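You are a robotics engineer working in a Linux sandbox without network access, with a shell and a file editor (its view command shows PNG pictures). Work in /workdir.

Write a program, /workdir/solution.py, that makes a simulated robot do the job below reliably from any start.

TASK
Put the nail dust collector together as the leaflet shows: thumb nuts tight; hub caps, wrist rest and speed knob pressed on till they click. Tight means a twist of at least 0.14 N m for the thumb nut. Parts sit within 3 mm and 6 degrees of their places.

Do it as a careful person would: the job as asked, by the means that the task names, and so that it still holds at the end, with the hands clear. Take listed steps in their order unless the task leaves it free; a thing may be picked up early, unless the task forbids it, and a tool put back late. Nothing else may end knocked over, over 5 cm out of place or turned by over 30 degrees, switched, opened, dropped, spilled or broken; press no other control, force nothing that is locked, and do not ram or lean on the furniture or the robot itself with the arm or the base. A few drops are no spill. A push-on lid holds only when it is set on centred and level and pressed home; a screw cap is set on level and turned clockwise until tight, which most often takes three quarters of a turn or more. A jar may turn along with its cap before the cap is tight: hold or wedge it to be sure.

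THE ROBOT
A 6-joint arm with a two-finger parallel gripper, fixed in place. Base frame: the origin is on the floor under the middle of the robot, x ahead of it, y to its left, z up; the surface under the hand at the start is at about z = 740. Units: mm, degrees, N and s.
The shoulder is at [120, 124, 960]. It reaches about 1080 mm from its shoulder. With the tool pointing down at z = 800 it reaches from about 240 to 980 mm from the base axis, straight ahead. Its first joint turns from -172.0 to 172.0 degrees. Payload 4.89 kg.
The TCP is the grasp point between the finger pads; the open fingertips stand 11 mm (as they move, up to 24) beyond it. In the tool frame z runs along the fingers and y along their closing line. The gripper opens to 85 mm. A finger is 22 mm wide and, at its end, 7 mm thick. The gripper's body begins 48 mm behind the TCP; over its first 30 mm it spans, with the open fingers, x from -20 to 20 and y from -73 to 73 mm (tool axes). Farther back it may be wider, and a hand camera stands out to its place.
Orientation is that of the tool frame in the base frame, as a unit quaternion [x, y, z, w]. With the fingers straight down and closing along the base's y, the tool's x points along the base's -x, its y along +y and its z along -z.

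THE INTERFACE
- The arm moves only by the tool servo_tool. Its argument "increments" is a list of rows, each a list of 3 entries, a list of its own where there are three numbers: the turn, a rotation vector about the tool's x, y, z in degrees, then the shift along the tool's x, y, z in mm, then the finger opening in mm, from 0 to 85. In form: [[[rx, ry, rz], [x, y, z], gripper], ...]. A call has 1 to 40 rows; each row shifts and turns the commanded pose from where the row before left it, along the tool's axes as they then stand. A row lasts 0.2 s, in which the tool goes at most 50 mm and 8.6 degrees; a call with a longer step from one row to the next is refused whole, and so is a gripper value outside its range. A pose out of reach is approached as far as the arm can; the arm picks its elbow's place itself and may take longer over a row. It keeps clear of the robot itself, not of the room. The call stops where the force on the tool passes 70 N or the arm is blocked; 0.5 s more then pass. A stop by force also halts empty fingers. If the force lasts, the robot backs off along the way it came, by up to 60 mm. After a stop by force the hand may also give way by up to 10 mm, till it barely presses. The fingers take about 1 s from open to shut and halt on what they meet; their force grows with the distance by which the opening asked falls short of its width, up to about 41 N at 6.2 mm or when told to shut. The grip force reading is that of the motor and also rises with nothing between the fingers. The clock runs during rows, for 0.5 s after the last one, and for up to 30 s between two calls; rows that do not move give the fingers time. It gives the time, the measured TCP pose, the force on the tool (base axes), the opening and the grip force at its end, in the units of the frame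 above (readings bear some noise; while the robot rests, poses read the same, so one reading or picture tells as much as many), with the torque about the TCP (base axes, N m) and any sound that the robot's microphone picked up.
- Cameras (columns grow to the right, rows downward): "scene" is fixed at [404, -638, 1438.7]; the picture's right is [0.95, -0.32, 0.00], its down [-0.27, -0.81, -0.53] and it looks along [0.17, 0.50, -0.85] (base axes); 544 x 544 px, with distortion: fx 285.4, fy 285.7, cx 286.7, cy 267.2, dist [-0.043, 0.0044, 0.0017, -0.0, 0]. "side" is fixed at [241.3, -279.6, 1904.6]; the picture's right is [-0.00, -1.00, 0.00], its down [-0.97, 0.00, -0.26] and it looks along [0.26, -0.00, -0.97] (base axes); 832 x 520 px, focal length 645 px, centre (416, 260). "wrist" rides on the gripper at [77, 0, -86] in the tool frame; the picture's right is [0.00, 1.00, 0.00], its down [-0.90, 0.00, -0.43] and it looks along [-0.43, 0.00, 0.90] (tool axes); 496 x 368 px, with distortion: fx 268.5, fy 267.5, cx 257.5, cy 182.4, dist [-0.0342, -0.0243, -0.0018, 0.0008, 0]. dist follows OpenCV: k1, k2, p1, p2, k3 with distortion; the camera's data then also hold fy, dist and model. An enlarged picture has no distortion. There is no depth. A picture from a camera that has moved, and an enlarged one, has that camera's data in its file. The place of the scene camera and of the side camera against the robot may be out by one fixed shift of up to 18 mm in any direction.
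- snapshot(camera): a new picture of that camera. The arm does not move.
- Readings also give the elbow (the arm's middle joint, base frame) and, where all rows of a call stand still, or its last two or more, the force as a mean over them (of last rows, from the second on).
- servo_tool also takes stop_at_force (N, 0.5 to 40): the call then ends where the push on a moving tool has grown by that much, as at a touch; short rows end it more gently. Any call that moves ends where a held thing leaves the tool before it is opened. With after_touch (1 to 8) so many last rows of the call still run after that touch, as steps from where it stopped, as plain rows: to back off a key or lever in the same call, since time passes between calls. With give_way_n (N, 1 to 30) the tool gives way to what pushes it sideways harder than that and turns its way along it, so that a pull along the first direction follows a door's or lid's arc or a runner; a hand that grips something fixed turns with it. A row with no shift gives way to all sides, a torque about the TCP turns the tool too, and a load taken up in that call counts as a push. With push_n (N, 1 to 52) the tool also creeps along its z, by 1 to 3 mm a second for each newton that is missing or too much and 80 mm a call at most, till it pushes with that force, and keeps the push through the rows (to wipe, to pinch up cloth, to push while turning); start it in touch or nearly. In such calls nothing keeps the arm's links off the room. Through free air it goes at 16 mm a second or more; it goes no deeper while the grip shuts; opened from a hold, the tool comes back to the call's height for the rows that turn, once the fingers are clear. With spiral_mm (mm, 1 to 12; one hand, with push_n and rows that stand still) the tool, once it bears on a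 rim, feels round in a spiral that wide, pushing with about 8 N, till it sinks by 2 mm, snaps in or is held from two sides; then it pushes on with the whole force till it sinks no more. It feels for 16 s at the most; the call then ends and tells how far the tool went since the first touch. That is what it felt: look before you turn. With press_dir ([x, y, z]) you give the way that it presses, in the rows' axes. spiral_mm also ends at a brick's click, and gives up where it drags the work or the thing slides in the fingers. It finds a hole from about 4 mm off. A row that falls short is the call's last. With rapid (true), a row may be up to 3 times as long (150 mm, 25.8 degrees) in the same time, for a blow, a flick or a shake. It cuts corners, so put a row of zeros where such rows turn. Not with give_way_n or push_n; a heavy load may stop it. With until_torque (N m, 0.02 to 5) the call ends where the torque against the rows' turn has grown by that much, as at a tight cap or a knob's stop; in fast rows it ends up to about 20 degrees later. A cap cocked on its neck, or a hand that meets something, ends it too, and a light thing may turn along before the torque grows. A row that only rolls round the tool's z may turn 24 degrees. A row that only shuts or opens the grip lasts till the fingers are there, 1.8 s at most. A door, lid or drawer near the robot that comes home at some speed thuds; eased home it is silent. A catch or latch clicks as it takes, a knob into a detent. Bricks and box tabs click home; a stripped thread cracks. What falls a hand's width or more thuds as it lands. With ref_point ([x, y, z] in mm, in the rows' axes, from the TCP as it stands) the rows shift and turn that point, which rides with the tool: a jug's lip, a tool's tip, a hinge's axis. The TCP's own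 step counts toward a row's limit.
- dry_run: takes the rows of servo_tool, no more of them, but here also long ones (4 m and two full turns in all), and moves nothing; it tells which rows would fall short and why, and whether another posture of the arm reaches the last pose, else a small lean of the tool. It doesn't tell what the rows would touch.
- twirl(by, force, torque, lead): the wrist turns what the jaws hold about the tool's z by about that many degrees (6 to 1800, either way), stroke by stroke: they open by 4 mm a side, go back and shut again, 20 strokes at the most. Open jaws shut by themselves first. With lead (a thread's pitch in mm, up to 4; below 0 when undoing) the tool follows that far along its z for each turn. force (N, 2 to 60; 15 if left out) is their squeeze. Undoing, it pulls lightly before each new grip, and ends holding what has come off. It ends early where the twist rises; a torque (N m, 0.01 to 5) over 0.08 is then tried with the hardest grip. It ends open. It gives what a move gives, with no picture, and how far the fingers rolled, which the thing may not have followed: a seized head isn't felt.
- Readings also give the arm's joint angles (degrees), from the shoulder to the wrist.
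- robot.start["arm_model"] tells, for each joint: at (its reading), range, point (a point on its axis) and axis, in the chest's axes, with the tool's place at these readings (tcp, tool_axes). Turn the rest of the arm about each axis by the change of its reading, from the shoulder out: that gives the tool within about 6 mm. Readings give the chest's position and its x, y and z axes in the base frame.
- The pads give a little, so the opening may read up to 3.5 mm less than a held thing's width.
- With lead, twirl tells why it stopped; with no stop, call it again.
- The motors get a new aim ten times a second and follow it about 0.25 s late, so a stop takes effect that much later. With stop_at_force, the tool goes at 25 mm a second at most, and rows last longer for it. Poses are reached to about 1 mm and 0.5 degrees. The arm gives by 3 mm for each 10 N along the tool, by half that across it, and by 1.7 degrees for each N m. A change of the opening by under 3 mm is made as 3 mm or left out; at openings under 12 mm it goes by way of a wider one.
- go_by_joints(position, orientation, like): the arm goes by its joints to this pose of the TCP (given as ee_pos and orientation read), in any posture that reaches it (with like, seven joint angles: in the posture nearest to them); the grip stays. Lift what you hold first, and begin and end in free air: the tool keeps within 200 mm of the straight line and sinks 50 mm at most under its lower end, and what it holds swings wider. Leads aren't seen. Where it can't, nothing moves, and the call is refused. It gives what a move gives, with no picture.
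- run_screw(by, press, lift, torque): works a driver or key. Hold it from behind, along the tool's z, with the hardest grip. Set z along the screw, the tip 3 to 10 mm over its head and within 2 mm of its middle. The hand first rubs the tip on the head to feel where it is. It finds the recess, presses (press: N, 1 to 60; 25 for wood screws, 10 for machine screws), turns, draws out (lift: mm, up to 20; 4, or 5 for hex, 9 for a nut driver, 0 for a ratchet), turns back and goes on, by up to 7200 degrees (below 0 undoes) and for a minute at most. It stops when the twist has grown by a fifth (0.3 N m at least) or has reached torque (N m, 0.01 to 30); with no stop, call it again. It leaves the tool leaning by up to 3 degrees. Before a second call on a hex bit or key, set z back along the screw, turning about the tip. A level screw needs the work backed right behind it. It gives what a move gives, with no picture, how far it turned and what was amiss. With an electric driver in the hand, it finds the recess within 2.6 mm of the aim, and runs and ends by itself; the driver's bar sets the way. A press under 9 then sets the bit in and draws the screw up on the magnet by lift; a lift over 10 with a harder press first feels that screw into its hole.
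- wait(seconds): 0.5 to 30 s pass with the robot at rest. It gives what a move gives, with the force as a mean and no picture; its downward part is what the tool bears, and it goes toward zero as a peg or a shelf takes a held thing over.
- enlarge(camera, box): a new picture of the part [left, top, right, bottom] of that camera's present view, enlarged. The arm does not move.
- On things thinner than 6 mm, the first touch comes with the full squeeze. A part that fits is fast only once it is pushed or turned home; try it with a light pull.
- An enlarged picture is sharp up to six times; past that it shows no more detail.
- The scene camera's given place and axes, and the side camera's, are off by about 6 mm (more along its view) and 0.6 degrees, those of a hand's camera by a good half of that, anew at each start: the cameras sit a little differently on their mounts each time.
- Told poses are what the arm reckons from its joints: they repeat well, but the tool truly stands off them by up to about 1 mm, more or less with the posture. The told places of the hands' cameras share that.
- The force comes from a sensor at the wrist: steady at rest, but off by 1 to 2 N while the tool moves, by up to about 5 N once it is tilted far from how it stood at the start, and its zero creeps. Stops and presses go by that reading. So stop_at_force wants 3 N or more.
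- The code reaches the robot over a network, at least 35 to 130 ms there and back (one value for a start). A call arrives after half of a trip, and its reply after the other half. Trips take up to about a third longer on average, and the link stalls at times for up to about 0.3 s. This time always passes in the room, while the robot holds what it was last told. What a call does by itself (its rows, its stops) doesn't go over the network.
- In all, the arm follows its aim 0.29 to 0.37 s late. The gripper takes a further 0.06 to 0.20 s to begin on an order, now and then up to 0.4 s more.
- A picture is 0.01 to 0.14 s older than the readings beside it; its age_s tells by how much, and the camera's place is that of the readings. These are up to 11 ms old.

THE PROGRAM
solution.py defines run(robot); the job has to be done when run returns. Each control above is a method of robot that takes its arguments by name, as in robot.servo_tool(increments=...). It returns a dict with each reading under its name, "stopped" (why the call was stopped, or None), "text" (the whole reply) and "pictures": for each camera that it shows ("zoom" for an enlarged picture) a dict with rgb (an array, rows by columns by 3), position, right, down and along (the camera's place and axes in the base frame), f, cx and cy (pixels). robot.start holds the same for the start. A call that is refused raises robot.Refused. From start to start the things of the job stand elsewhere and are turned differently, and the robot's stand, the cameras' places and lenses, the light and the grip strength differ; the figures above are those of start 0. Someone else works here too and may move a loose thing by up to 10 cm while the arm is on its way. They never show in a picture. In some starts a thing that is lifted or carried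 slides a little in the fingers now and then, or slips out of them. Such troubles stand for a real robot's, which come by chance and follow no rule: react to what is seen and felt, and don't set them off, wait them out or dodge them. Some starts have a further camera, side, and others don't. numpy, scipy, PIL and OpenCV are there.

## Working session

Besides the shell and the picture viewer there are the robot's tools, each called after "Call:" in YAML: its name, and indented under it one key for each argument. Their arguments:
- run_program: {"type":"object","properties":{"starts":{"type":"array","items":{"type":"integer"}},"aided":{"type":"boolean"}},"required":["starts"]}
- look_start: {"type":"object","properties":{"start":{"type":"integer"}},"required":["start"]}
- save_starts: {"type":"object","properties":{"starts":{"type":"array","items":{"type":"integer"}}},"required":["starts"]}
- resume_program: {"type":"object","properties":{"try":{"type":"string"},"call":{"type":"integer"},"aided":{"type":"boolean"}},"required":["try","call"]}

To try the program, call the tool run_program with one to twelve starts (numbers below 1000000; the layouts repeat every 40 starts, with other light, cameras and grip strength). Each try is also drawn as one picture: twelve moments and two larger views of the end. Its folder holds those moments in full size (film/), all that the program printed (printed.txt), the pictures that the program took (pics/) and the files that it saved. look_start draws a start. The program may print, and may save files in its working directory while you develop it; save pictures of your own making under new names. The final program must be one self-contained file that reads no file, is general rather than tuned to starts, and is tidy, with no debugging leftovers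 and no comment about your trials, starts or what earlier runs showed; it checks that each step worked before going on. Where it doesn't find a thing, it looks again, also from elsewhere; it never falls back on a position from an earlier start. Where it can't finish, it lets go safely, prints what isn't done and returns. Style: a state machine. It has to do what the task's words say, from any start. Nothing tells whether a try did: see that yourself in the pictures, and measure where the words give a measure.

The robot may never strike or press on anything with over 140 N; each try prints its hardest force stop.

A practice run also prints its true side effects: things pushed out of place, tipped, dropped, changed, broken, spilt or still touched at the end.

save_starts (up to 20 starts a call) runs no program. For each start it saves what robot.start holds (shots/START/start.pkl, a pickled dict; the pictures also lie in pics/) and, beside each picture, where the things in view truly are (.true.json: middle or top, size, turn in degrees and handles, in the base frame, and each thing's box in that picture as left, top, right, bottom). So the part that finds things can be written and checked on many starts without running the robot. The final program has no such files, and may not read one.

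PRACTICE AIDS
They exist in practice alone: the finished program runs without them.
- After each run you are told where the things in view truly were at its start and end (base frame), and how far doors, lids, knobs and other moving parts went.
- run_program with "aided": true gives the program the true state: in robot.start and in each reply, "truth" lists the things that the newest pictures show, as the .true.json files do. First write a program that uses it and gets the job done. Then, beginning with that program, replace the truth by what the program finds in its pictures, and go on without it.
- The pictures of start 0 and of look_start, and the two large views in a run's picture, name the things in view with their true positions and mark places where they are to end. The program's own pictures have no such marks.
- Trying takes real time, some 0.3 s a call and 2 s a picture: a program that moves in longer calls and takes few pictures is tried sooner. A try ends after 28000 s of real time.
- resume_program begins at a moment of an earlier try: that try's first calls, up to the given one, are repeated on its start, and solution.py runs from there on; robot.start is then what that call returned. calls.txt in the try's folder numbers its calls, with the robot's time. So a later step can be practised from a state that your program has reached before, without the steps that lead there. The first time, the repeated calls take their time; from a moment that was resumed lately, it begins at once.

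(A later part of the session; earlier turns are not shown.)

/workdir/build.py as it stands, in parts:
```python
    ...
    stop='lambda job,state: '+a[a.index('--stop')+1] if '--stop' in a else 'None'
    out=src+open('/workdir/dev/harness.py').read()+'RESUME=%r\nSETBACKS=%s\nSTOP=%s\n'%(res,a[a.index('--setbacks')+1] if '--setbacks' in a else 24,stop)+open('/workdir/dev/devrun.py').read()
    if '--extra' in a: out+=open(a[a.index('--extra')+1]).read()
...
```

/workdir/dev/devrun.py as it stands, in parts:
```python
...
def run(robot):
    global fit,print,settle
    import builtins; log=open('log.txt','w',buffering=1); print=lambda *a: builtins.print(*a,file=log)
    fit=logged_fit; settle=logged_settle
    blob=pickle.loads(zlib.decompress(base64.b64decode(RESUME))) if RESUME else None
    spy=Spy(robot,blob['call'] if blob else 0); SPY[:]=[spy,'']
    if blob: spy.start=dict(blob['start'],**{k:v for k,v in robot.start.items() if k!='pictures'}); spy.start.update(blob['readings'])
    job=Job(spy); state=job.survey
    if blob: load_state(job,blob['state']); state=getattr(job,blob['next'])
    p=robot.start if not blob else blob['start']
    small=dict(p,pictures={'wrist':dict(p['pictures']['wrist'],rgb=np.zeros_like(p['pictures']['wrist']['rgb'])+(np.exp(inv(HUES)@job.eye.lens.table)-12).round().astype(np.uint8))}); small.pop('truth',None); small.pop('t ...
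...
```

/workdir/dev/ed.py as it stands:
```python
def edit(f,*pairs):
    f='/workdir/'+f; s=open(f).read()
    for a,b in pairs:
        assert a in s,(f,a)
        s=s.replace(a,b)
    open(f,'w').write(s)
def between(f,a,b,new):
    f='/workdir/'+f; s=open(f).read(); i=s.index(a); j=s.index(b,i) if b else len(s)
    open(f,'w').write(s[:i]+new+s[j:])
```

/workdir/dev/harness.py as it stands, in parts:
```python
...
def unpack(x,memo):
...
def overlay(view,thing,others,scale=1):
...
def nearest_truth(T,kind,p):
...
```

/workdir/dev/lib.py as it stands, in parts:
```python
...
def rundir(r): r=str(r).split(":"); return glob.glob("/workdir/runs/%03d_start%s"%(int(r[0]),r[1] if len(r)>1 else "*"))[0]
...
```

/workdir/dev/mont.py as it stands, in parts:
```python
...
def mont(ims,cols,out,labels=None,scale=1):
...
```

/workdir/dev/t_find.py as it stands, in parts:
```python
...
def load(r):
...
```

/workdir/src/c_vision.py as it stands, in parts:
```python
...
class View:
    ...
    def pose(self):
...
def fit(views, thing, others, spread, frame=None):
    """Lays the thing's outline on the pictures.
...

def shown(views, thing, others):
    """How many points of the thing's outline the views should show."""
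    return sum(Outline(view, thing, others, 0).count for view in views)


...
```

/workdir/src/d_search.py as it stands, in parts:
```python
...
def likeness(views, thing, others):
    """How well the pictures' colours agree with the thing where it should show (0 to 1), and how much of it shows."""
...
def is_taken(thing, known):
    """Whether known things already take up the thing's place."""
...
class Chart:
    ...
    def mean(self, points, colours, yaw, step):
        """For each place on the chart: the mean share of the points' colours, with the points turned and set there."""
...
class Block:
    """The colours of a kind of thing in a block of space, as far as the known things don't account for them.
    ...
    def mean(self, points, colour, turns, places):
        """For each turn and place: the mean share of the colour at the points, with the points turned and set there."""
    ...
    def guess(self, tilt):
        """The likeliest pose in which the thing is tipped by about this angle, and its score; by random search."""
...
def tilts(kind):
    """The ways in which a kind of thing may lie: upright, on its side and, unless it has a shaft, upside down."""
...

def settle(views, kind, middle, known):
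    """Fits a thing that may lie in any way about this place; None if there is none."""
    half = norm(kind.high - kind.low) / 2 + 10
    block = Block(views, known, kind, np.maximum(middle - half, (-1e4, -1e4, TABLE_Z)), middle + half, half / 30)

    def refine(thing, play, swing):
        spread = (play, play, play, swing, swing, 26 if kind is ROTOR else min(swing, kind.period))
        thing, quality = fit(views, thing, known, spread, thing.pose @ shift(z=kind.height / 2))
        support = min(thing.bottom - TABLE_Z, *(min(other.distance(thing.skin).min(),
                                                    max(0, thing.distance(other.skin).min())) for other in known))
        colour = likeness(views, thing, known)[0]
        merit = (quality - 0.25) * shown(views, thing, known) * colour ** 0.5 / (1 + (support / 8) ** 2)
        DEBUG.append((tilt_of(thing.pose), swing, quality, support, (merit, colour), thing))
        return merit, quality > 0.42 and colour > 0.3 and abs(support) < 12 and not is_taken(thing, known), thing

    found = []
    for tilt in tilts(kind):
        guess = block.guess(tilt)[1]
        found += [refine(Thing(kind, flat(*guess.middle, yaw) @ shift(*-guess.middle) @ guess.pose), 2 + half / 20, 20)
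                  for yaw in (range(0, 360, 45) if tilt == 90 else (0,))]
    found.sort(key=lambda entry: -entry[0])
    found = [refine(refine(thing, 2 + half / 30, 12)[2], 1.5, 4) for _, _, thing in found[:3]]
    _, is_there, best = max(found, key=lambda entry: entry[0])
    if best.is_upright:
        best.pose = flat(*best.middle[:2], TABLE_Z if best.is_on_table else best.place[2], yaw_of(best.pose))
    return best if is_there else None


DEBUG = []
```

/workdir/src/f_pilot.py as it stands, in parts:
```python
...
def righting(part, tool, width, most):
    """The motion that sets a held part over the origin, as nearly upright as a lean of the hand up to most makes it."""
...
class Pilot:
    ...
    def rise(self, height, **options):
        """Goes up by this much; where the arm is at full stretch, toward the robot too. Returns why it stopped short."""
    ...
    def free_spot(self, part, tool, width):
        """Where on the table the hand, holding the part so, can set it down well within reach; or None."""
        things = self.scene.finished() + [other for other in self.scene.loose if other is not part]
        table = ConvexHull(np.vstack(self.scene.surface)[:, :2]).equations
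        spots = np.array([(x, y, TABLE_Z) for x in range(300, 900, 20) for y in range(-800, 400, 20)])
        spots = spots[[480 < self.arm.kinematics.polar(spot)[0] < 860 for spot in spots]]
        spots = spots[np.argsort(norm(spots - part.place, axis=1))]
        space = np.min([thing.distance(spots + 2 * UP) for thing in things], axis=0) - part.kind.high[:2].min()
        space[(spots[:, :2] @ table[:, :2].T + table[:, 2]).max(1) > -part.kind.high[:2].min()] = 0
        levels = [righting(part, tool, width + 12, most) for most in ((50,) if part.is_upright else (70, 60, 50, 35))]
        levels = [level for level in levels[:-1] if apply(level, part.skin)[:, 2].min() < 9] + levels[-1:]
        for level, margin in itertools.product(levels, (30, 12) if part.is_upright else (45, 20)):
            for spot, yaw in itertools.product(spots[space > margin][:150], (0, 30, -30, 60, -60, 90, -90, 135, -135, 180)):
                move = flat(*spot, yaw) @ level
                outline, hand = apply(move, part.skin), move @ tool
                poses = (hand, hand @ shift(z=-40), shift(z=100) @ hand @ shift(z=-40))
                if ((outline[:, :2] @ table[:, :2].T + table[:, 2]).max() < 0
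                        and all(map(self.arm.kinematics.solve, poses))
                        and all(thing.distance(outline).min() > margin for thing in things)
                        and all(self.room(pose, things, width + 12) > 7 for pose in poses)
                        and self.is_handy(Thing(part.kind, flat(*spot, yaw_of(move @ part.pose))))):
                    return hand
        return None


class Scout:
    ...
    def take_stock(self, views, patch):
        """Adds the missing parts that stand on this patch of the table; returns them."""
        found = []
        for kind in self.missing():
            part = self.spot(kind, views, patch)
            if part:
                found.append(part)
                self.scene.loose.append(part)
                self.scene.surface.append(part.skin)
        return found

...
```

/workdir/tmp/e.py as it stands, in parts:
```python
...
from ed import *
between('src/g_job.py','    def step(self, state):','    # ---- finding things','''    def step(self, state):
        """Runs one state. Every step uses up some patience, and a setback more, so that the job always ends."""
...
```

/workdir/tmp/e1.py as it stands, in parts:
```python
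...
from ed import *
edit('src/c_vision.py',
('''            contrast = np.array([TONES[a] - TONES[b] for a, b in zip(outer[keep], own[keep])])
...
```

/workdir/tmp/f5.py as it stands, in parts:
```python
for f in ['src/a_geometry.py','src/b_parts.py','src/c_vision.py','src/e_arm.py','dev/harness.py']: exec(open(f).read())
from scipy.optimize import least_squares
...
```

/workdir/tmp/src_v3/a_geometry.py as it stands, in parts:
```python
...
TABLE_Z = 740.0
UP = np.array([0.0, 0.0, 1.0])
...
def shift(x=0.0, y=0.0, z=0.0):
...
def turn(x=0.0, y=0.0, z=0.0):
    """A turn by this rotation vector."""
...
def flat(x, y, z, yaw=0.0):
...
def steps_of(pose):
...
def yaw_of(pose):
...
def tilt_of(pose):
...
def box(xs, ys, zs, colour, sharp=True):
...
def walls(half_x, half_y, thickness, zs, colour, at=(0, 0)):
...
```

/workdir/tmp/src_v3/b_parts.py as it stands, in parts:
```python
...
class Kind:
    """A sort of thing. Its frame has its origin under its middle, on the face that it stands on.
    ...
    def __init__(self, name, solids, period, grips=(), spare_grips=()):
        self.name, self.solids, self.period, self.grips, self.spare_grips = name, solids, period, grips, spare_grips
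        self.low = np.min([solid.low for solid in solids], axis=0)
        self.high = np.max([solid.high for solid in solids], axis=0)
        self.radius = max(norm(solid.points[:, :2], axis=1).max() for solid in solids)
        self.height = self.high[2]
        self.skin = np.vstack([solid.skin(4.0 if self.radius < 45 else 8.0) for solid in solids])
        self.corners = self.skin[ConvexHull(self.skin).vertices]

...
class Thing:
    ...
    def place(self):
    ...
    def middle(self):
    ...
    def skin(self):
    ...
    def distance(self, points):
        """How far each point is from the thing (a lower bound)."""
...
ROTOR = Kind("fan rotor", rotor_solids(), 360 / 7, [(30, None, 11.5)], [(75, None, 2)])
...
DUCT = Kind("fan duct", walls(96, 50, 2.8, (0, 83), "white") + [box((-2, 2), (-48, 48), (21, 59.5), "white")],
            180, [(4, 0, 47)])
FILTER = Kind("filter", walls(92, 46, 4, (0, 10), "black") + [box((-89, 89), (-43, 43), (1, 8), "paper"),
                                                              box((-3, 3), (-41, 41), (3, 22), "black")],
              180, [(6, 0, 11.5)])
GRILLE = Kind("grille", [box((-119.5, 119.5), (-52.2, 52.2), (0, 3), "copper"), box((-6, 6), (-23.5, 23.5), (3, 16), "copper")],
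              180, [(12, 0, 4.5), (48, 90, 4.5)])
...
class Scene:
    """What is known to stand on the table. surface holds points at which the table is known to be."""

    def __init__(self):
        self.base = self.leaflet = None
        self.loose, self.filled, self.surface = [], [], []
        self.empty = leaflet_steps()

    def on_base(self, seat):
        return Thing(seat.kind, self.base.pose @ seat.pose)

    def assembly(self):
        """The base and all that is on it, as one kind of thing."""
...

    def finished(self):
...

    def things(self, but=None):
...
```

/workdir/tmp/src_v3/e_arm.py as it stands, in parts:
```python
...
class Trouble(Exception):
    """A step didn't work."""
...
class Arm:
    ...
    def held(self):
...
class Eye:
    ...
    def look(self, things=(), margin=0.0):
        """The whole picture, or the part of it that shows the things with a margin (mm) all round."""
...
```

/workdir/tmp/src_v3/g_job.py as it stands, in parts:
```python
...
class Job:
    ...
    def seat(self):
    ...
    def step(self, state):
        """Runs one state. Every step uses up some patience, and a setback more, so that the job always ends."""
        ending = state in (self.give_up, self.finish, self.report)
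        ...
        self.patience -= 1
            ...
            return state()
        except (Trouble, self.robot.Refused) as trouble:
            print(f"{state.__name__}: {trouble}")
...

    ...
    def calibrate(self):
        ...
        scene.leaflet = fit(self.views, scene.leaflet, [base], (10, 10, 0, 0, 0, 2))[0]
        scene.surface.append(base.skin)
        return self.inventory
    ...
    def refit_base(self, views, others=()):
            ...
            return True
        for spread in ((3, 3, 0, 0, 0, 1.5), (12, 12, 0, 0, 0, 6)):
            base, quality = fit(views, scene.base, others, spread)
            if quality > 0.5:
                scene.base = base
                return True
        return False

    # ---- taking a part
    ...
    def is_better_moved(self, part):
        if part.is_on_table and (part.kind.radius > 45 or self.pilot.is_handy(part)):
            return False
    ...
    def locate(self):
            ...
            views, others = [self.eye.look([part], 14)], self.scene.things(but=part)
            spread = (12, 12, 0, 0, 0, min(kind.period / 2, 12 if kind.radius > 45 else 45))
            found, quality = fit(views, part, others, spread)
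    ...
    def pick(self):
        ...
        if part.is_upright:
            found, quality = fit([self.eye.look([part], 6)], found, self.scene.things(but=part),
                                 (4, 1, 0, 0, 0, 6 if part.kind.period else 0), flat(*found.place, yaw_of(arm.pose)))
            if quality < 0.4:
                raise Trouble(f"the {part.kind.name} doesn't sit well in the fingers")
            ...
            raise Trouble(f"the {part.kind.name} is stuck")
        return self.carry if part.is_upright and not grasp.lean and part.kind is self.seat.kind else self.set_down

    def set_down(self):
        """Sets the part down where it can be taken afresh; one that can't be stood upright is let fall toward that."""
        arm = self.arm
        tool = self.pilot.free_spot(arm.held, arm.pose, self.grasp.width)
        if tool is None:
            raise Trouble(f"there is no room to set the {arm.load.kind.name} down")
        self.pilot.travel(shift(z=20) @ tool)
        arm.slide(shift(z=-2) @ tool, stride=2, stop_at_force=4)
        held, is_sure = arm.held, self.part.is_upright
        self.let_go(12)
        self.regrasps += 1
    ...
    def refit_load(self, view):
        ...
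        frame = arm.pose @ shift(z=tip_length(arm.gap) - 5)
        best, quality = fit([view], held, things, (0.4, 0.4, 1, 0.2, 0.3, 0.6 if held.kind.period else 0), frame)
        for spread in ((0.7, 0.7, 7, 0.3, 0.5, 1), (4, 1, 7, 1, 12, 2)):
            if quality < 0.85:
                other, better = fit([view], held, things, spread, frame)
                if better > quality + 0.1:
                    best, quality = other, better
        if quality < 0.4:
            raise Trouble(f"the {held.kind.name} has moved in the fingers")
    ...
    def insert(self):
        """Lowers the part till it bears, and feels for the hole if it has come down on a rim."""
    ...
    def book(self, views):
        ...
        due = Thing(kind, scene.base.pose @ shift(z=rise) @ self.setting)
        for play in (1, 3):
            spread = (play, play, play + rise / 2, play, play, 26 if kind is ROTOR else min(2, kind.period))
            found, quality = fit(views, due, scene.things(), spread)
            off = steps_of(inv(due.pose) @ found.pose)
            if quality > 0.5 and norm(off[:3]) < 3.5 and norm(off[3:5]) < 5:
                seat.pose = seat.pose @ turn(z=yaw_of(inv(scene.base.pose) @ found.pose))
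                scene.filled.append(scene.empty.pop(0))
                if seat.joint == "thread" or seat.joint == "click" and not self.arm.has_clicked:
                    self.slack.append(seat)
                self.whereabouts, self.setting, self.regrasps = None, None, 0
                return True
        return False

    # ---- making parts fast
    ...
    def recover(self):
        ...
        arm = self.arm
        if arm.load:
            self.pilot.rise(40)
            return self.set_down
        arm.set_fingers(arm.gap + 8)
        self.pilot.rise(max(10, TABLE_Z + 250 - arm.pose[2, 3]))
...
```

```bash
cd /workdir && python dev/evalfit.py locate,pick,align filter,grille 17,21; cat > tmp/t3.py <<'E'
exec(open('/workdir/dev/lib.py').read())
ims=[];L=[]
for a in sys.argv[1:]:
    r,i=a.split('/'); f=unpack(pickle.load(open(rundir(r)+'/fits.pkl','rb'))[int(i)],{}); t=f['result']; x=nearest_truth(f['truth'],t.kind,t.middle)
    t=Thing(t.kind,shift(*(np.array(x['centre'])-t.middle)*(1,1,0))@t.pose); t,q=fit(f['views'],t,f['others'],(.7,.7,0,0,0,.5))
    ims.append(overlay(f['views'][0],t,f['others'],2)[150:650]); L.append('%s q=%.2f %s'%(a,q,(t.middle-x['centre']).round(1)))
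mont(ims,2,'/workdir/tmp/a.png',labels=L,scale=1)
E
python tmp/t3.py 21:18/16 21:11/5 17:50/58 17:49/54
```

```text
('align', 'filter') 66 med 1.16 bad 10 q med 0.73 min 0.43 ['17:42/58:3', '17:49/56:4', '17:50/60:3', '17:51/56:3', '21:18/17:4']
('align', 'grille') 30 med 0.91 bad 0 q med 0.91 min 0.41 []
('locate', 'filter') 82 med 1.23 bad 4 q med 0.80 min 0.56 ['21:1/162:3', '21:1/242:4', '21:1/258:3', '21:1/80:4']
('locate', 'grille') 68 med 1.00 bad 2 q med 0.88 min 0.59 ['17:51/62:3']
('pick', 'filter') 78 med 1.25 bad 15 q med 0.72 min 0.56 ['17:42/57:3', '17:43/58:3', '17:49/55:3', '17:50/59:5', '21:1/6:4', '21:11/5:3']
('pick', 'grille') 66 med 1.06 bad 2 q med 0.82 min 0.65 ['17:51/63:4']
```

View /workdir/tmp/a.png

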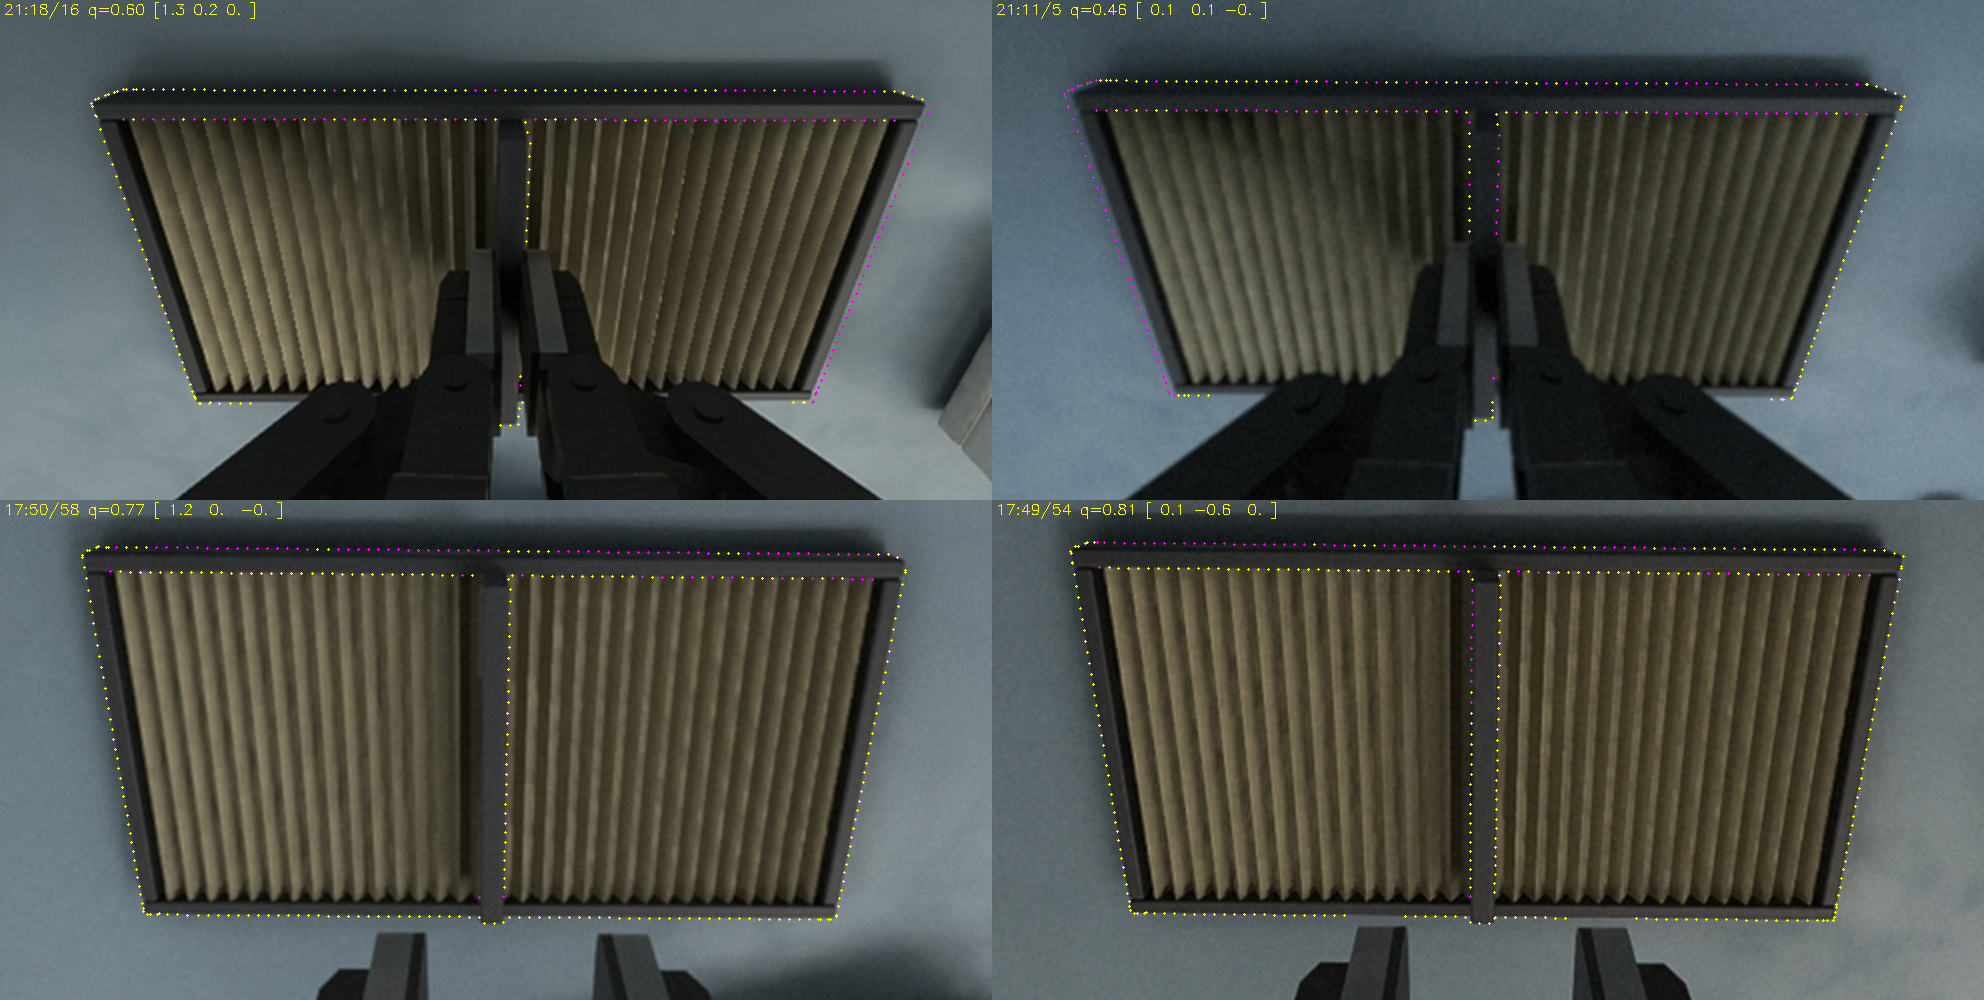

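```bash
cd /workdir && cat > tmp/t4.py <<'E'
exec(open('/workdir/dev/lib.py').read())
import multiprocessing
F=[]
for d in [d for r in (17,21) for d in sorted(glob.glob('/workdir/runs/%03d_*'%r))]:
    n=0
    for i,f in enumerate(pickle.load(open(d+'/fits.pkl','rb'))):
        if f['thing'][3]['kind'][1]=='filter' and f['state'] in('locate','pick','align') and n<3:
            f=unpack(f,{}); t=f['result']; x=nearest_truth(f['truth'],t.kind,t.middle)
            if x and x['tilt']<1 and norm(t.middle-x['centre'])<6: n+=1; f['pose']=shift(*(np.array(x['centre'])-t.middle)*(1,1,0))@t.pose; F.append(f)
def work(p):
    hx,hy,th,h,rib,ry=p
    k=Kind('filter',walls(hx,hy,th,(0,h),'black')+[box((-hx+3,hx-3),(-hy+3,hy-3),(1,8),'paper',False),box((-rib,rib),(-ry,ry),(3,22),'black')],180)
    return p,np.mean([fit(f['views'],Thing(k,f['pose']),f['others'],(1,1,0,0,0,.5))[1] for f in F])
best=[92,46,4,10,3,41]; P=multiprocessing.Pool(2)
for rnd in range(2):
  for j,ds in enumerate([(-.8,-.4,.4),(-.8,-.4,.4),(-1,-.5,.5),(-1,1,2),(-.3,.3),(-2,2)]):
    R=P.map(work,[best]+[best[:j]+[best[j]+d]+best[j+1:] for d in ds]); best=max(R,key=lambda r:r[1])[0]; print(len(F),[(round(r[0][j],1),round(r[1],3)) for r in R],flush=True)
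print(best)
E
timeout 560 python tmp/t4.py
```

```text
50 [(92, np.float64(0.739)), (91.2, np.float64(0.624)), (91.6, np.float64(0.725)), (92.4, np.float64(0.672))]
50 [(46, np.float64(0.739)), (45.2, np.float64(0.651)), (45.6, np.float64(0.719)), (46.4, np.float64(0.688))]
50 [(4, np.float64(0.739)), (3, np.float64(0.627)), (3.5, np.float64(0.699)), (4.5, np.float64(0.723))]
50 [(10, np.float64(0.739)), (9, np.float64(0.653)), (11, np.float64(0.586)), (12, np.float64(0.478))]
50 [(3, np.float64(0.739)), (2.7, np.float64(0.722)), (3.3, np.float64(0.737))]
50 [(41, np.float64(0.739)), (39, np.float64(0.729)), (43, np.float64(0.731))]
50 [(92, np.float64(0.739)), (91.2, np.float64(0.624)), (91.6, np.float64(0.725)), (92.4, np.float64(0.672))]
50 [(46, np.float64(0.739)), (45.2, np.float64(0.651)), (45.6, np.float64(0.719)), (46.4, np.float64(0.688))]
50 [(4, np.float64(0.739)), (3, np.float64(0.627)), (3.5, np.float64(0.699)), (4.5, np.float64(0.723))]
50 [(10, np.float64(0.739)), (9, np.float64(0.653)), (11, np.float64(0.586)), (12, np.float64(0.478))]
50 [(3, np.float64(0.739)), (2.7, np.float64(0.722)), (3.3, np.float64(0.737))]
50 [(41, np.float64(0.739)), (39, np.float64(0.729)), (43, np.float64(0.731))]
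[92, 46, 4, 10, 3, 41]
```

```bash
cd /workdir && python - <<'E'
import sys; sys.path.insert(0,'/workdir/dev')
from ed import *
edit('src/b_parts.py',("walls(92, 46, 4, (0, 10), \"black\")","walls(91.9, 45.9, 4.1, (0, 9.8), \"black\")"),
 ('''FILTER = Kind("filter", walls(91.9, 45.9, 4.1, (0, 9.8), "black") + [box((-89, 89), (-43, 43), (1, 8), "paper"),
                                                              box((-3, 3), (-41, 41), (3, 22), "black")],
''','''FILTER = Kind("filter", walls(91.9, 45.9, 4.1, (0, 9.8), "black")
              + [box((-89, 89), (-43, 43), (1, 8), "paper"), box((-3, 3), (-41, 41), (3, 22), "black")],
'''),
 ('''surface holds points at which the table is known to be."""''','''homes holds the things as they first stood on it."""'''),
 ("self.loose, self.filled, self.surface = [], [], []","self.loose, self.filled, self.homes = [], [], []"))
edit('src/c_vision.py',('''def shown(views''','''def refit(views, thing, others, spreads, frame=None):
    """Like fit, with ever wider spreads; what a wider one finds counts only if it is plainly better."""
    best, quality = thing, -1.0
    for spread in spreads:
        if quality < 0.85:
            found, better = fit(views, thing, others, spread, frame)
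            if better > quality + 0.1:
                best, quality = found, better
    return best, quality


def shown(views'''))
edit('src/d_search.py',('''        found += [refine(Thing(kind, flat(*guess.middle, yaw) @ shift(*-guess.middle) @ guess.pose), 2 + half / 20, 20)
                  for yaw in (range(0, 360, 45) if tilt == 90 else (0,))]
''','''        poses = [flat(*guess.middle, yaw) @ shift(*-guess.middle) @ guess.pose
                 for yaw in (range(0, 360, 45) if tilt == 90 and kind.radius < 45 else (0,))]
        if kind.radius > 45 and tilt != 90:
            level = flat(*guess.middle, yaw_of(guess.pose)) @ turn(x=tilt) @ shift(z=-kind.height / 2)
            room = guess.middle[2] - kind.height / 2 - TABLE_Z
            poses += [shift(z=-drop) @ level for drop in range(-10, 41, 10) if drop < room + 5]
        found += [refine(Thing(kind, pose), 2 + half / 20, 20 if kind.radius < 45 else 12) for pose in poses]
'''))
edit('src/f_pilot.py',('''        table = ConvexHull(np.vstack(self.scene.surface)[:, :2]).equations
''','''        table = ConvexHull(np.vstack([thing.skin for thing in self.scene.homes])[:, :2]).equations
'''),
('''        levels = [righting(part''','''        homes = [(home.place, yaw_of(home.pose) - yaw_of(part.pose) + yaw)
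                 for home in self.scene.homes if home.kind is part.kind for yaw in (0, 180)]
        levels = [righting(part'''),
('''(30, 12) if part.is_upright else (45, 20)):
            for spot, yaw in itertools.product(spots[space > margin][:150], (0, 30, -30, 60, -60, 90, -90, 135, -135, 180)):
''','''(30, 12, 6) if part.is_upright else (45, 20, 8)):
            places = itertools.product(spots[space > margin][:150], (0, 30, -30, 60, -60, 90, -90, 135, -135, 180))
            for spot, yaw in itertools.chain(places, homes):
'''),
("table[:, 2]).max() < 0\n","table[:, 2]).max() < 0.1 * part.kind.radius\n"),
("self.scene.surface.append(part.skin)","self.scene.homes.append(Thing(kind, part.pose))"))
edit('src/g_job.py',("scene.surface.append(base.skin)","scene.homes.append(base)"),
('''        for spread in ((3, 3, 0, 0, 0, 1.5), (12, 12, 0, 0, 0, 6)):
            base, quality = fit(views, scene.base, others, spread)
            if quality > 0.5:
                scene.base = base
                return True
        return False
''','''        base, quality = refit(views, scene.base, others, [(3, 3, 0, 0, 0, 1.5), (12, 12, 0, 0, 0, 6)])
        if quality > 0.5:
            scene.base = base
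        return quality > 0.5
'''),
('''            found, quality = fit([self.eye.look([part], 6)], found, self.scene.things(but=part),
                                 (4, 1, 0, 0, 0, 6 if part.kind.period else 0), flat(*found.place, yaw_of(arm.pose)))
''','''            spreads = [(play, 1, 0, 0, 0, min(1.5 * play, part.kind.period)) for play in (1, 4)]
            found, quality = refit([self.eye.look([part], 6)], found, self.scene.things(but=part), spreads,
                                   flat(*found.place, yaw_of(arm.pose)))
'''),
('''        return self.carry if part.is_upright and not grasp.lean and part.kind is self.seat.kind else self.set_down
''','''        is_square = not grasp.lean and (part.is_upright or part.kind in (DUCT, FILTER, GRILLE))
        return self.carry if is_square and part.kind is self.seat.kind else self.set_down
'''),
('''        """Sets the part down where it can be taken afresh; one that can't be stood upright is let fall toward that."""
        arm = self.arm
        tool = self.pilot.free_spot(arm.held, arm.pose, self.grasp.width)
        if tool is None:
            raise Trouble(f"there is no room to set the {arm.load.kind.name} down")
''','''        """Sets the part down where it can be taken afresh, or else where it came from.

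        One that can't be stood upright is let fall toward that.
        """
        arm = self.arm
        tool = self.pilot.free_spot(arm.held, arm.pose, self.grasp.width)
        is_sure = self.part.is_upright and tool is not None
        tool = self.grasp.pose if tool is None else tool
'''),
("        held, is_sure = arm.held, self.part.is_upright\n","        held = arm.held\n"),
('''        best, quality = fit([view], held, things, (0.4, 0.4, 1, 0.2, 0.3, 0.6 if held.kind.period else 0), frame)
        for spread in ((0.7, 0.7, 7, 0.3, 0.5, 1), (4, 1, 7, 1, 12, 2)):
            if quality < 0.85:
                other, better = fit([view], held, things, spread, frame)
                if better > quality + 0.1:
                    best, quality = other, better
''','''        spreads = [(0.4, 0.4, 1, 0.2, 0.3, min(0.6, held.kind.period)), (0.7, 0.7, 7, 0.3, 0.5, 1), (4, 1, 7, 1, 12, 2)]
        best, quality = refit([view], held, things, spreads, frame)
'''),
('''        for play in (1, 3):
            spread = (play, play, play + rise / 2, play, play, 26 if kind is ROTOR else min(2, kind.period))
            found, quality = fit(views, due, scene.things(), spread)
            off = steps_of(inv(due.pose) @ found.pose)
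            if quality > 0.5 and norm(off[:3]) < 3.5 and norm(off[3:5]) < 5:
                seat.pose = seat.pose @ turn(z=yaw_of(inv(scene.base.pose) @ found.pose))
                scene.filled.append(scene.empty.pop(0))
                if seat.joint == "thread" or seat.joint == "click" and not self.arm.has_clicked:
                    self.slack.append(seat)
                self.whereabouts, self.setting, self.regrasps = None, None, 0
                return True
        return False
''','''        twist = 26 if kind is ROTOR else min(2, kind.period)
        spreads = [(play, play, min(play, 3) + rise / 2, min(play, 3), min(play, 3), twist)
                   for play in ((1, 3, 10) if len(views) > 1 else (1, 3))]
        found, quality = refit(views, due, scene.things(), spreads)
        off = steps_of(inv(due.pose) @ found.pose)
        if quality < 0.5 or norm(off[:3]) > 3.5 or norm(off[3:5]) > 5:
            return False
        seat.pose = seat.pose @ turn(z=yaw_of(inv(scene.base.pose) @ found.pose))
        scene.filled.append(scene.empty.pop(0))
        if seat.joint == "thread" or seat.joint == "click" and not self.arm.has_clicked:
            self.slack.append(seat)
        self.whereabouts, self.setting, self.regrasps = None, None, 0
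        return True
'''),
('''        if arm.load:
            self.pilot.rise(40)
            return self.set_down
''','''        if arm.load:
            self.pilot.rise(np.clip(TABLE_Z + 300 - arm.pose[2, 3], 1, 40))
            return self.set_down
'''))
E
grep -n "surface" src/*.py dev/*.py | head; time python dev/t_settle.py 21
```

```text
src/c_vision.py:44:    """The colour of the table, which serves as the white balance. It is the bluest of the large surfaces."""
src/d_search.py:38:    The points are raised toward its surface by this much at most.
ok  21:1/0 filter t0: t0 e1 q0.73 c0.69 s-0
BAD 21:1/1 filter t23: t157 e12 q0.57 c0.70 s0 rival 0.53
ok  21:1/2 filter t0: t0 e1 q0.71 c0.61 s0
BAD 21:11/0 filter t15: t175 e5 q0.69 c0.59 s0 rival 0.68
ok  21:11/2 filter t0: t0 e1 q0.75 c0.62 s0
ok  21:11/3 grille t7: t7 e1 q0.73 c0.74 s-1
ok  21:11/4 grille t0: t0 e0 q0.85 c0.73 s-1
ok  21:11/5 grille t0: t0 e1 q0.87 c0.73 s-1
ok  21:11/6 nut t0: t0 e1 q0.70 c0.72 s0 rival 0.68
ok  21:11/7 nut t0: t2 e1 q0.64 c0.76 s0 rival 0.67
ok  21:16/0 duct t3: t3 e1 q0.97 c0.81 s-0 rival 0.98
ok  21:18/0 duct t10: t10 e1 q0.95 c0.84 s-0 rival 0.98
ok  21:18/1 duct t0: t0 e1 q0.96 c0.82 s-0 rival 0.96
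ok  21:18/2 filter t0: t0 e1 q0.77 c0.72 s-0
ok  21:18/3 filter t24: t24 e1 q0.54 c0.78 s-0 rival 0.89
ok  21:18/4 filter t0: t0 e1 q0.74 c0.70 s0
ok  21:18/5 grille t21: t21 e2 q0.80 c0.70 s-1 rival 0.90
ok  21:18/6 grille t0: t0 e2 q0.81 c0.69 s-2
ok  21:18/7 nut t0: t2 e0 q0.90 c0.82 s-0 rival 0.67
ok  21:18/8 nut t180: t177 e1 q0.73 c0.78 s-0 rival 0.86
ok  21:18/9 nut t0: t1 e1 q0.87 c0.86 s-1 rival 0.71
BAD 21:3/0 duct t0: t179 e1 q0.84 c0.82 s-0 rival 0.99
ok  21:3/1 grille t0: t0 e1 q0.76 c0.72 s0
BAD 21:3/2 nut t0: t14 e2 q0.60 c0.94 s-1 rival 0.63
ok  21:3/4 nut t90: t90 e1 q0.79 c0.73 s1 rival 0.36
ok  21:3/5 nut t0: t3 e1 q0.79 c0.77 s-0 rival 0.76
ok  21:3/6 nut t0: t3 e1 q0.78 c0.71 s-1 rival 0.69
ok  21:5/0 duct t11: t12 e1 q0.93 c0.84 s1
ok  21:5/1 duct t0: t0 e2 q0.91 c0.79 s-0 rival 0.95
ok  21:5/2 filter t7: t7 e2 q0.64 c0.74 s0
ok  21:5/3 filter t0: t0 e2 q0.78 c0.64 s1
ok  21:5/4 filter t0: t0 e2 q0.77 c0.62 s1
ok  21:5/5 nut t0: t1 e2 q0.84 c0.81 s0 rival 0.63
ok  21:6/0 duct t11: t11 e1 q0.93 c0.82 s-1 rival 0.97
ok  21:6/3 nut t0: t1 e1 q0.86 c0.89 s1 rival 0.63
ok  21:9/0 duct t4: t4 e1 q0.96 c0.79 s-2 rival 0.98
real	3m9.610s
user	6m9.166s
sys	0m1.139s
```

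```bash
cd /workdir && python - <<'E'
import sys; sys.path.insert(0,'/workdir/dev')
from ed import *
between('src/d_search.py','def settle(','DEBUG = []','''def settle(views, kind, middle, known):
    """Fits a thing that may lie in any way about this place; None if there is none."""
    half = norm(kind.high - kind.low) / 2 + 10
    block = Block(views, known, kind, np.maximum(middle - half, (-1e4, -1e4, TABLE_Z)), middle + half, half / 30)

    def refine(pose, play, swing):
        spread = (play, play, play, swing, swing, 26 if kind is ROTOR else min(swing, kind.period))
        thing, quality = fit(views, Thing(kind, pose), known, spread, pose @ shift(z=kind.height / 2))
        support = min(thing.bottom - TABLE_Z, *(min(other.distance(thing.skin).min(),
                                                    max(0, thing.distance(other.skin).min())) for other in known))
        colour = likeness(views, thing, known)[0]
        merit = (quality - 0.25) * shown(views, thing, known) * colour ** 0.5 / (1 + (support / 8) ** 2)
        merit *= 0.7 if kind.is_large and tilt_of(thing.pose) > 60 else 1
        DEBUG.append((tilt_of(thing.pose), swing, quality, support, (merit, colour), thing))
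        return merit, quality > 0.42 and colour > 0.3 and abs(support) < 12 and not is_taken(thing, known), thing

    def trials(tilt):
        """Poses to begin with. Colours tell little of a small thing's turn, or of a large one's height and tilt."""
        guess = block.guess(tilt)[1]
        middle, lying = guess.middle, shift(*-guess.middle) @ guess.pose
        if not kind.is_large:
            return [flat(*middle, yaw) @ lying for yaw in range(0, 360, 45 if tilt == 90 else 360)]
        level = turn(z=yaw_of(lying)) @ turn(x=tilt) @ shift(z=-kind.height / 2)
        return [shift(*middle - drop * UP) @ pose for pose in (lying, level) for drop in range(-10, 41, 10)
                if Thing(kind, shift(*middle - drop * UP) @ pose).bottom > TABLE_Z - 8]

    found = []
    for tilt in tilts(kind):
        rough = sorted((refine(pose, 2 + half / 20, 20) for pose in trials(tilt)), key=lambda entry: -entry[0])
        found += [refine(refine(thing.pose, 2 + half / 30, 12)[2].pose, 1.5, 4) for _, _, thing in rough[:2]]
    _, is_there, best = max(found, key=lambda entry: entry[0])
    if best.is_upright:
        best.pose = flat(*best.middle[:2], TABLE_Z if best.is_on_table else best.place[2], yaw_of(best.pose))
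    return best if is_there else None


''')
edit('src/b_parts.py',("        self.height = self.high[2]\n","        self.height, self.is_large = self.high[2], self.radius > 45\n"),("solid.skin(4.0 if self.radius < 45 else 8.0)","solid.skin(8.0 if self.is_large else 4.0)"))
edit('src/g_job.py',("(part.kind.radius > 45 or self","(part.kind.is_large or self"),("12 if kind.radius > 45 else 45","12 if kind.is_large else 45"))
E
time python dev/t_settle.py 21 20 | grep -v "^ok.*\(nut\|cap\)"
```

```text
Still running in the background as job /tmp/bash_jobs.1000/20f8fd8280fe (pid 7817).
```

```bash
cat /tmp/bash_jobs.1000/20f8fd8280fe/stdout /tmp/bash_jobs.1000/20f8fd8280fe/stderr | cut -c1-70 | paste - -
```

```text
ok  21:1/0 filter t0: t0 e1 q0.73 c0.69 s-0 rival 0.18	ok  21:1/1 filter t23: t23 e1 q0.59 c0.78 s0 rival 0.57
ok  21:1/2 filter t0: t0 e1 q0.71 c0.61 s0 rival 0.20	BAD 21:11/0 filter t15: t5 e7 q0.64 c0.65 s1 rival 0.44
ok  21:11/2 filter t0: t0 e1 q0.75 c0.62 s0 rival 0.21	ok  21:11/3 grille t7: t7 e1 q0.73 c0.74 s-1 rival 0.29
ok  21:11/4 grille t0: t0 e0 q0.85 c0.73 s-1 rival 0.19	ok  21:11/5 grille t0: t0 e1 q0.88 c0.74 s-2 rival 0.19
ok  21:16/0 duct t3: t3 e1 q0.96 c0.81 s-0 rival 0.69	ok  21:18/0 duct t10: t10 e1 q0.95 c0.84 s-0 rival 0.69
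ok  21:18/1 duct t0: t0 e1 q0.95 c0.82 s-0 rival 0.67	ok  21:18/2 filter t0: t0 e1 q0.77 c0.72 s-0 rival 0.07
ok  21:18/3 filter t24: t24 e1 q0.55 c0.78 s-0 rival 0.62	ok  21:18/4 filter t0: t0 e1 q0.74 c0.70 s0 rival 0.20
ok  21:18/5 grille t21: t21 e2 q0.79 c0.70 s-1 rival 0.63	ok  21:18/6 grille t0: t0 e2 q0.81 c0.69 s-2 rival 0.18
ok  21:3/0 duct t0: t1 e1 q0.83 c0.82 s-0 rival 0.70	ok  21:3/1 grille t0: t0 e1 q0.76 c0.72 s0 rival 0.37
BAD 21:3/2 nut t0: t179 e4 q0.62 c0.94 s2 rival 0.95	ok  21:5/0 duct t11: t12 e1 q0.93 c0.84 s1 rival 0.66
ok  21:5/1 duct t0: t0 e2 q0.91 c0.79 s-0 rival 0.67	BAD 21:5/2 filter t7: t1 e9 q0.58 c0.64 s-1 rival 0.68
ok  21:5/3 filter t0: t0 e2 q0.78 c0.64 s1 rival 0.22	ok  21:5/4 filter t0: t0 e2 q0.77 c0.62 s1 rival 0.21
ok  21:6/0 duct t11: t11 e1 q0.93 c0.82 s-1 rival 0.68	ok  21:9/0 duct t4: t4 e1 q0.96 c0.79 s-2 rival 0.69
ok  20:10/1 motor t97: t99 e1 q0.70 c0.75 s0 rival -0.12	ok  20:10/13 knob t88: t88 e1 q0.77 c0.91 s0 rival 0.91
ok  20:10/14 knob t0: t0 e1 q0.89 c0.89 s1 rival 0.87	ok  20:10/15 knob t88: t88 e2 q0.84 c0.91 s-0 rival 0.88
ok  20:10/16 knob t0: t1 e1 q0.83 c0.89 s0 rival 0.85	ok  20:10/17 rest t0: t1 e2 q0.90 c0.96 s0 rival 0.06
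BAD 20:2/3 motor t0: t1 e1 q0.89 c0.76 s-1 rival -0.01	BAD 20:2/6 rotor t0: t0 e1 q0.71 c0.92 s-2 rival -0.03
ok  20:4/0 motor t0: t0 e1 q0.90 c0.73 s1 rival -0.00	ok  20:4/2 knob t88: t91 e1 q0.73 c0.92 s-0 rival 0.97
ok  20:4/3 knob t180: t179 e1 q0.86 c0.89 s-0 rival 0.87	ok  20:4/5 knob t88: t91 e2 q0.79 c0.90 s-0 rival 0.91
ok  20:4/6 rest t180: t179 e0 q0.65 c0.63 s-1 rival 0.05	ok  20:4/10 rest t180: t178 e1 q0.54 c0.61 s-1 rival 0.07
BAD 20:8/3 motor t0: t0 e1 q0.86 c0.76 s-1 rival 0.01	BAD 20:8/4 rotor t0: t0 e2 q0.68 c0.91 s-2 rival -0.03
ok  20:8/5 rotor t160: t159 e1 q0.67 c0.96 s-0 rival 0.42	BAD 20:8/9 cap t0: t0 e2 q0.95 c0.94 s-1 rival 0.88
ok  20:8/10 knob t180: t179 e1 q0.75 c0.89 s-0 rival 0.90	ok  20:8/11 knob t88: t88 e1 q0.79 c0.92 s-0 rival 0.85
ok  20:8/12 knob t0: t1 e2 q0.79 c0.90 s0 rival 0.84	ok  20:8/13 rest t0: t0 e1 q0.80 c0.95 s0 rival 0.08
ok  20:8/47 rest t0: t0 e1 q0.77 c0.94 s-1 rival 0.11	
real	10m51.167s	user	21m22.222s
sys	0m3.628s	
```

```bash
cd /workdir && python - <<'E'
import sys; sys.path.insert(0,'/workdir/dev')
from ed import *
edit('src/d_search.py',('''        return [shift(*middle - drop * UP) @ pose for pose in (lying, level) for drop in range(-10, 41, 10)
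                if Thing(kind, shift(*middle - drop * UP) @ pose).bottom > TABLE_Z - 8]
''','''        poses = [shift(*middle - drop * UP) @ pose for pose in (lying, level)
                 for drop in ((0, 15) if tilt else range(-10, 41, 10))]
        return [pose for pose in poses if Thing(kind, pose).bottom > TABLE_Z - 8]
'''),
('''    _, is_there, best = max(found, key=lambda entry: entry[0])
''','''    _, is_there, best = max(found, key=lambda entry: entry[0])
    if is_there and not best.is_on_table:
        for axis, sign, lift in itertools.product(np.eye(3)[:2], (1, -1), (5, -5) if kind.is_large else (0,)):
            pose = shift(*best.middle + lift * UP) @ turn(*best.pose[:3, :3] @ axis * 8 * sign) @ shift(*-best.middle)
            found.append(refine(refine(pose @ best.pose, 4, 6)[2].pose, 1.5, 4))
        _, is_there, best = max(found, key=lambda entry: entry[0])
'''))
s=open('dev/t_settle.py').read()
s=s.replace("for a in sys.argv[1:]:\n        for d","for a in sys.argv[1:]:\n        if '/' in a: r,i=a.split('/'); yield a,pickle.load(open(rundir(r)+'/settles.pkl','rb'))[int(i)]; continue\n        for d",1)
open('dev/t_settle.py','w').write(s)
E
time python dev/t_settle.py 21:11/0 21:11/1 21:5/2 21:3/2 21:1/1 21:18/3 21:9/0 20:8/5
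```

```text
BAD 21:11/0 filter t15: t5 e7 q0.64 c0.65 s1 rival 0.41
BAD 21:11/1 filter t15: t5 e7 q0.58 c0.64 s-0 rival 0.57
ok  21:5/2 filter t7: t7 e2 q0.64 c0.74 s0 rival 0.55
BAD 21:3/2 nut t0: t177 e4 q0.68 c0.94 s2 rival 0.82
ok  21:1/1 filter t23: t23 e1 q0.59 c0.78 s0 rival 0.57
ok  21:18/3 filter t24: t24 e1 q0.57 c0.78 s0 rival 0.57
ok  21:9/0 duct t4: t4 e1 q0.96 c0.79 s-2 rival 0.69
ok  20:8/5 rotor t160: t159 e1 q0.68 c0.96 s-0 rival 0.41
real	1m44.992s
user	3m22.883s
sys	0m2.019s
```

```bash
cd /workdir && cat dev/showsettle.py; python dev/showsettle.py 4 21:11/1r 21:3/2n
```

```text
"""showsettle.py NVIEWS RUN:START/IDX[r] ... (r = refit)"""
exec(open('/workdir/dev/lib.py').read())
ims=[];L=[];C={}; n=int(sys.argv[1])
for a in sys.argv[2:]:
    r,i=a.split('/')
    if r not in C: C[r]=pickle.load(open(rundir(r)+'/settles.pkl','rb'))
    f=unpack(C[r][int(i.strip('rn'))],{}); t=f['result']
    if i.endswith('r'):
        DEBUG.clear(); t=settle(f['views'],f['kind'],f['middle'],f['known']); print(a,t and tilt_of(t.pose),f['truth'] and f['truth']['tilt'],' '.join('%d:%.2f/%.2f s%.1f m%.0f'%(d[0],d[2],d[4][1],d[3],d[4][0]) for d in sorted(DEBUG,key=lambda d:-d[4][0])[:3])); t=t or max(DEBUG,key=lambda d:d[4][0])[-1]
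    for v in f['views'][::2 if n<4 else 1][:n]: ims.append(cv2.resize(overlay(v,t,f['known']) if t and not i.endswith('n') else v.rgb,None,fx=.6,fy=.6,interpolation=cv2.INTER_AREA)); L.append(a)
mont(ims,4 if n!=3 else 6,'/workdir/tmp/a.png',labels=L,scale=1)
21:11/1r 4.765093028851226 15 4:0.63/0.63 s0.9 m506 4:0.58/0.64 s-0.1 m457 7:0.55/0.63 s0.4 m436
```

View /workdir/tmp/a.png

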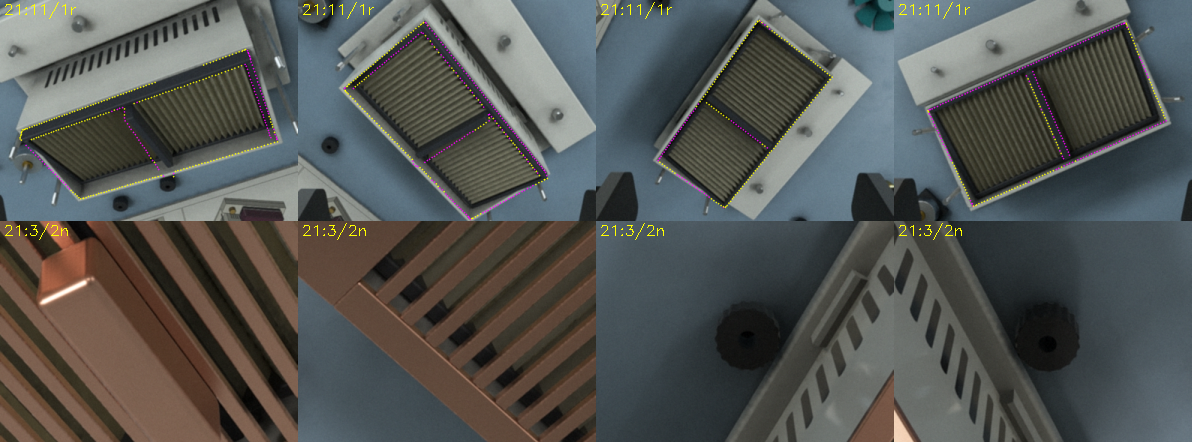

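```bash
cd /workdir && python - <<'E'
import sys; sys.path.insert(0,'/workdir/dev')
from ed import *
edit('src/d_search.py',("* colour ** 0.5 / (1 + (support / 8) ** 2)","* colour ** (2 if kind.is_large else 0.5) / (1 + (support / 8) ** 2)"),
('''        merit = (quality - 0.25) * shown(views, thing, known) * colour ** (2 if kind.is_large else 0.5) / (1 + (support / 8) ** 2)
        merit *= 0.7 if kind.is_large and tilt_of(thing.pose) > 60 else 1
''','''        merit = (quality - 0.25) * shown(views, thing, known) * colour ** 0.5 / (1 + (support / 8) ** 2)
        if kind.is_large:
            merit *= colour ** 2 * (0.7 if tilt_of(thing.pose) > 60 else 1)
'''),
('''        rough = sorted((refine(pose, 2 + half / 20, 20) for pose in trials(tilt)), key=lambda entry: -entry[0])
        found += [refine(refine(thing.pose, 2 + half / 30, 12)[2].pose, 1.5, 4) for _, _, thing in rough[:2]]
''','''        rough = sorted((refine(pose, 2 + half / 20, 10 if kind.is_large else 20) for pose in trials(tilt)),
                       key=lambda entry: -entry[0])
        found += [refine(refine(thing.pose, 2 + half / 40, 6 if kind.is_large else 12)[2].pose, 1.5, 4)
                  for _, _, thing in rough[:2]]
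'''))
E
time python dev/t_settle.py 21:11/0 21:11/1 21:5/2 21:1/1 21:18/3 21:9/0 21:6/0 21:16/0 21:18/5 20:4/6
```

```text
BAD 21:11/0 filter t15: t5 e7 q0.64 c0.65 s1 rival 0.44
ok  21:11/1 filter t15: t12 e2 q0.54 c0.71 s-0 rival 0.52
ok  21:5/2 filter t7: t7 e2 q0.65 c0.74 s0 rival 0.37
ok  21:1/1 filter t23: t23 e1 q0.59 c0.78 s0 rival 0.47
ok  21:18/3 filter t24: t24 e1 q0.56 c0.78 s0 rival 0.49
ok  21:9/0 duct t4: t4 e1 q0.96 c0.79 s-2 rival 0.69
ok  21:6/0 duct t11: t11 e1 q0.93 c0.82 s-1 rival 0.68
ok  21:16/0 duct t3: t3 e1 q0.97 c0.81 s-0 rival 0.50
ok  21:18/5 grille t21: t21 e2 q0.80 c0.70 s-1 rival 0.59
ok  20:4/6 rest t180: t179 e0 q0.65 c0.63 s-1 rival 0.01
real	3m50.918s
user	7m29.711s
sys	0m2.964s
```

```bash
cd /workdir && python - <<'E'
import sys; sys.path.insert(0,'/workdir/dev')
from ed import *
edit('src/g_job.py',("except (Trouble, self.robot.Refused) as trouble:","except Exception as trouble:"),
 ('''        """Runs one state. Every step uses up some patience, and a setback more, so that the job always ends."""''',
  '''        """Runs one state. Whatever goes wrong in it is a setback, from which the hand is first got clear.

        Every step uses up some patience, and a setback more, so that the job always ends.
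        """'''))
edit('dev/devrun.py',("print=lambda *a: builtins.print(*a,file=log)","""import sys
    def print(*a):
        e=sys.exc_info()[1]
        builtins.print(*a,file=log)
        if e and not isinstance(e,(Trouble,robot.Refused)): builtins.print(traceback.format_exc(),file=log); builtins.print('CRASH',traceback.format_exc()[-200:])"""))
E
python build.py dev; python dev/mock.py 1 2>&1 | tail -3 | cut -c1-200
```

```text
built 1973 lines
1 0 left 0 t=1062 cpu 22 (1.2, 'locate') ['nut lean 8 w20'] 
```

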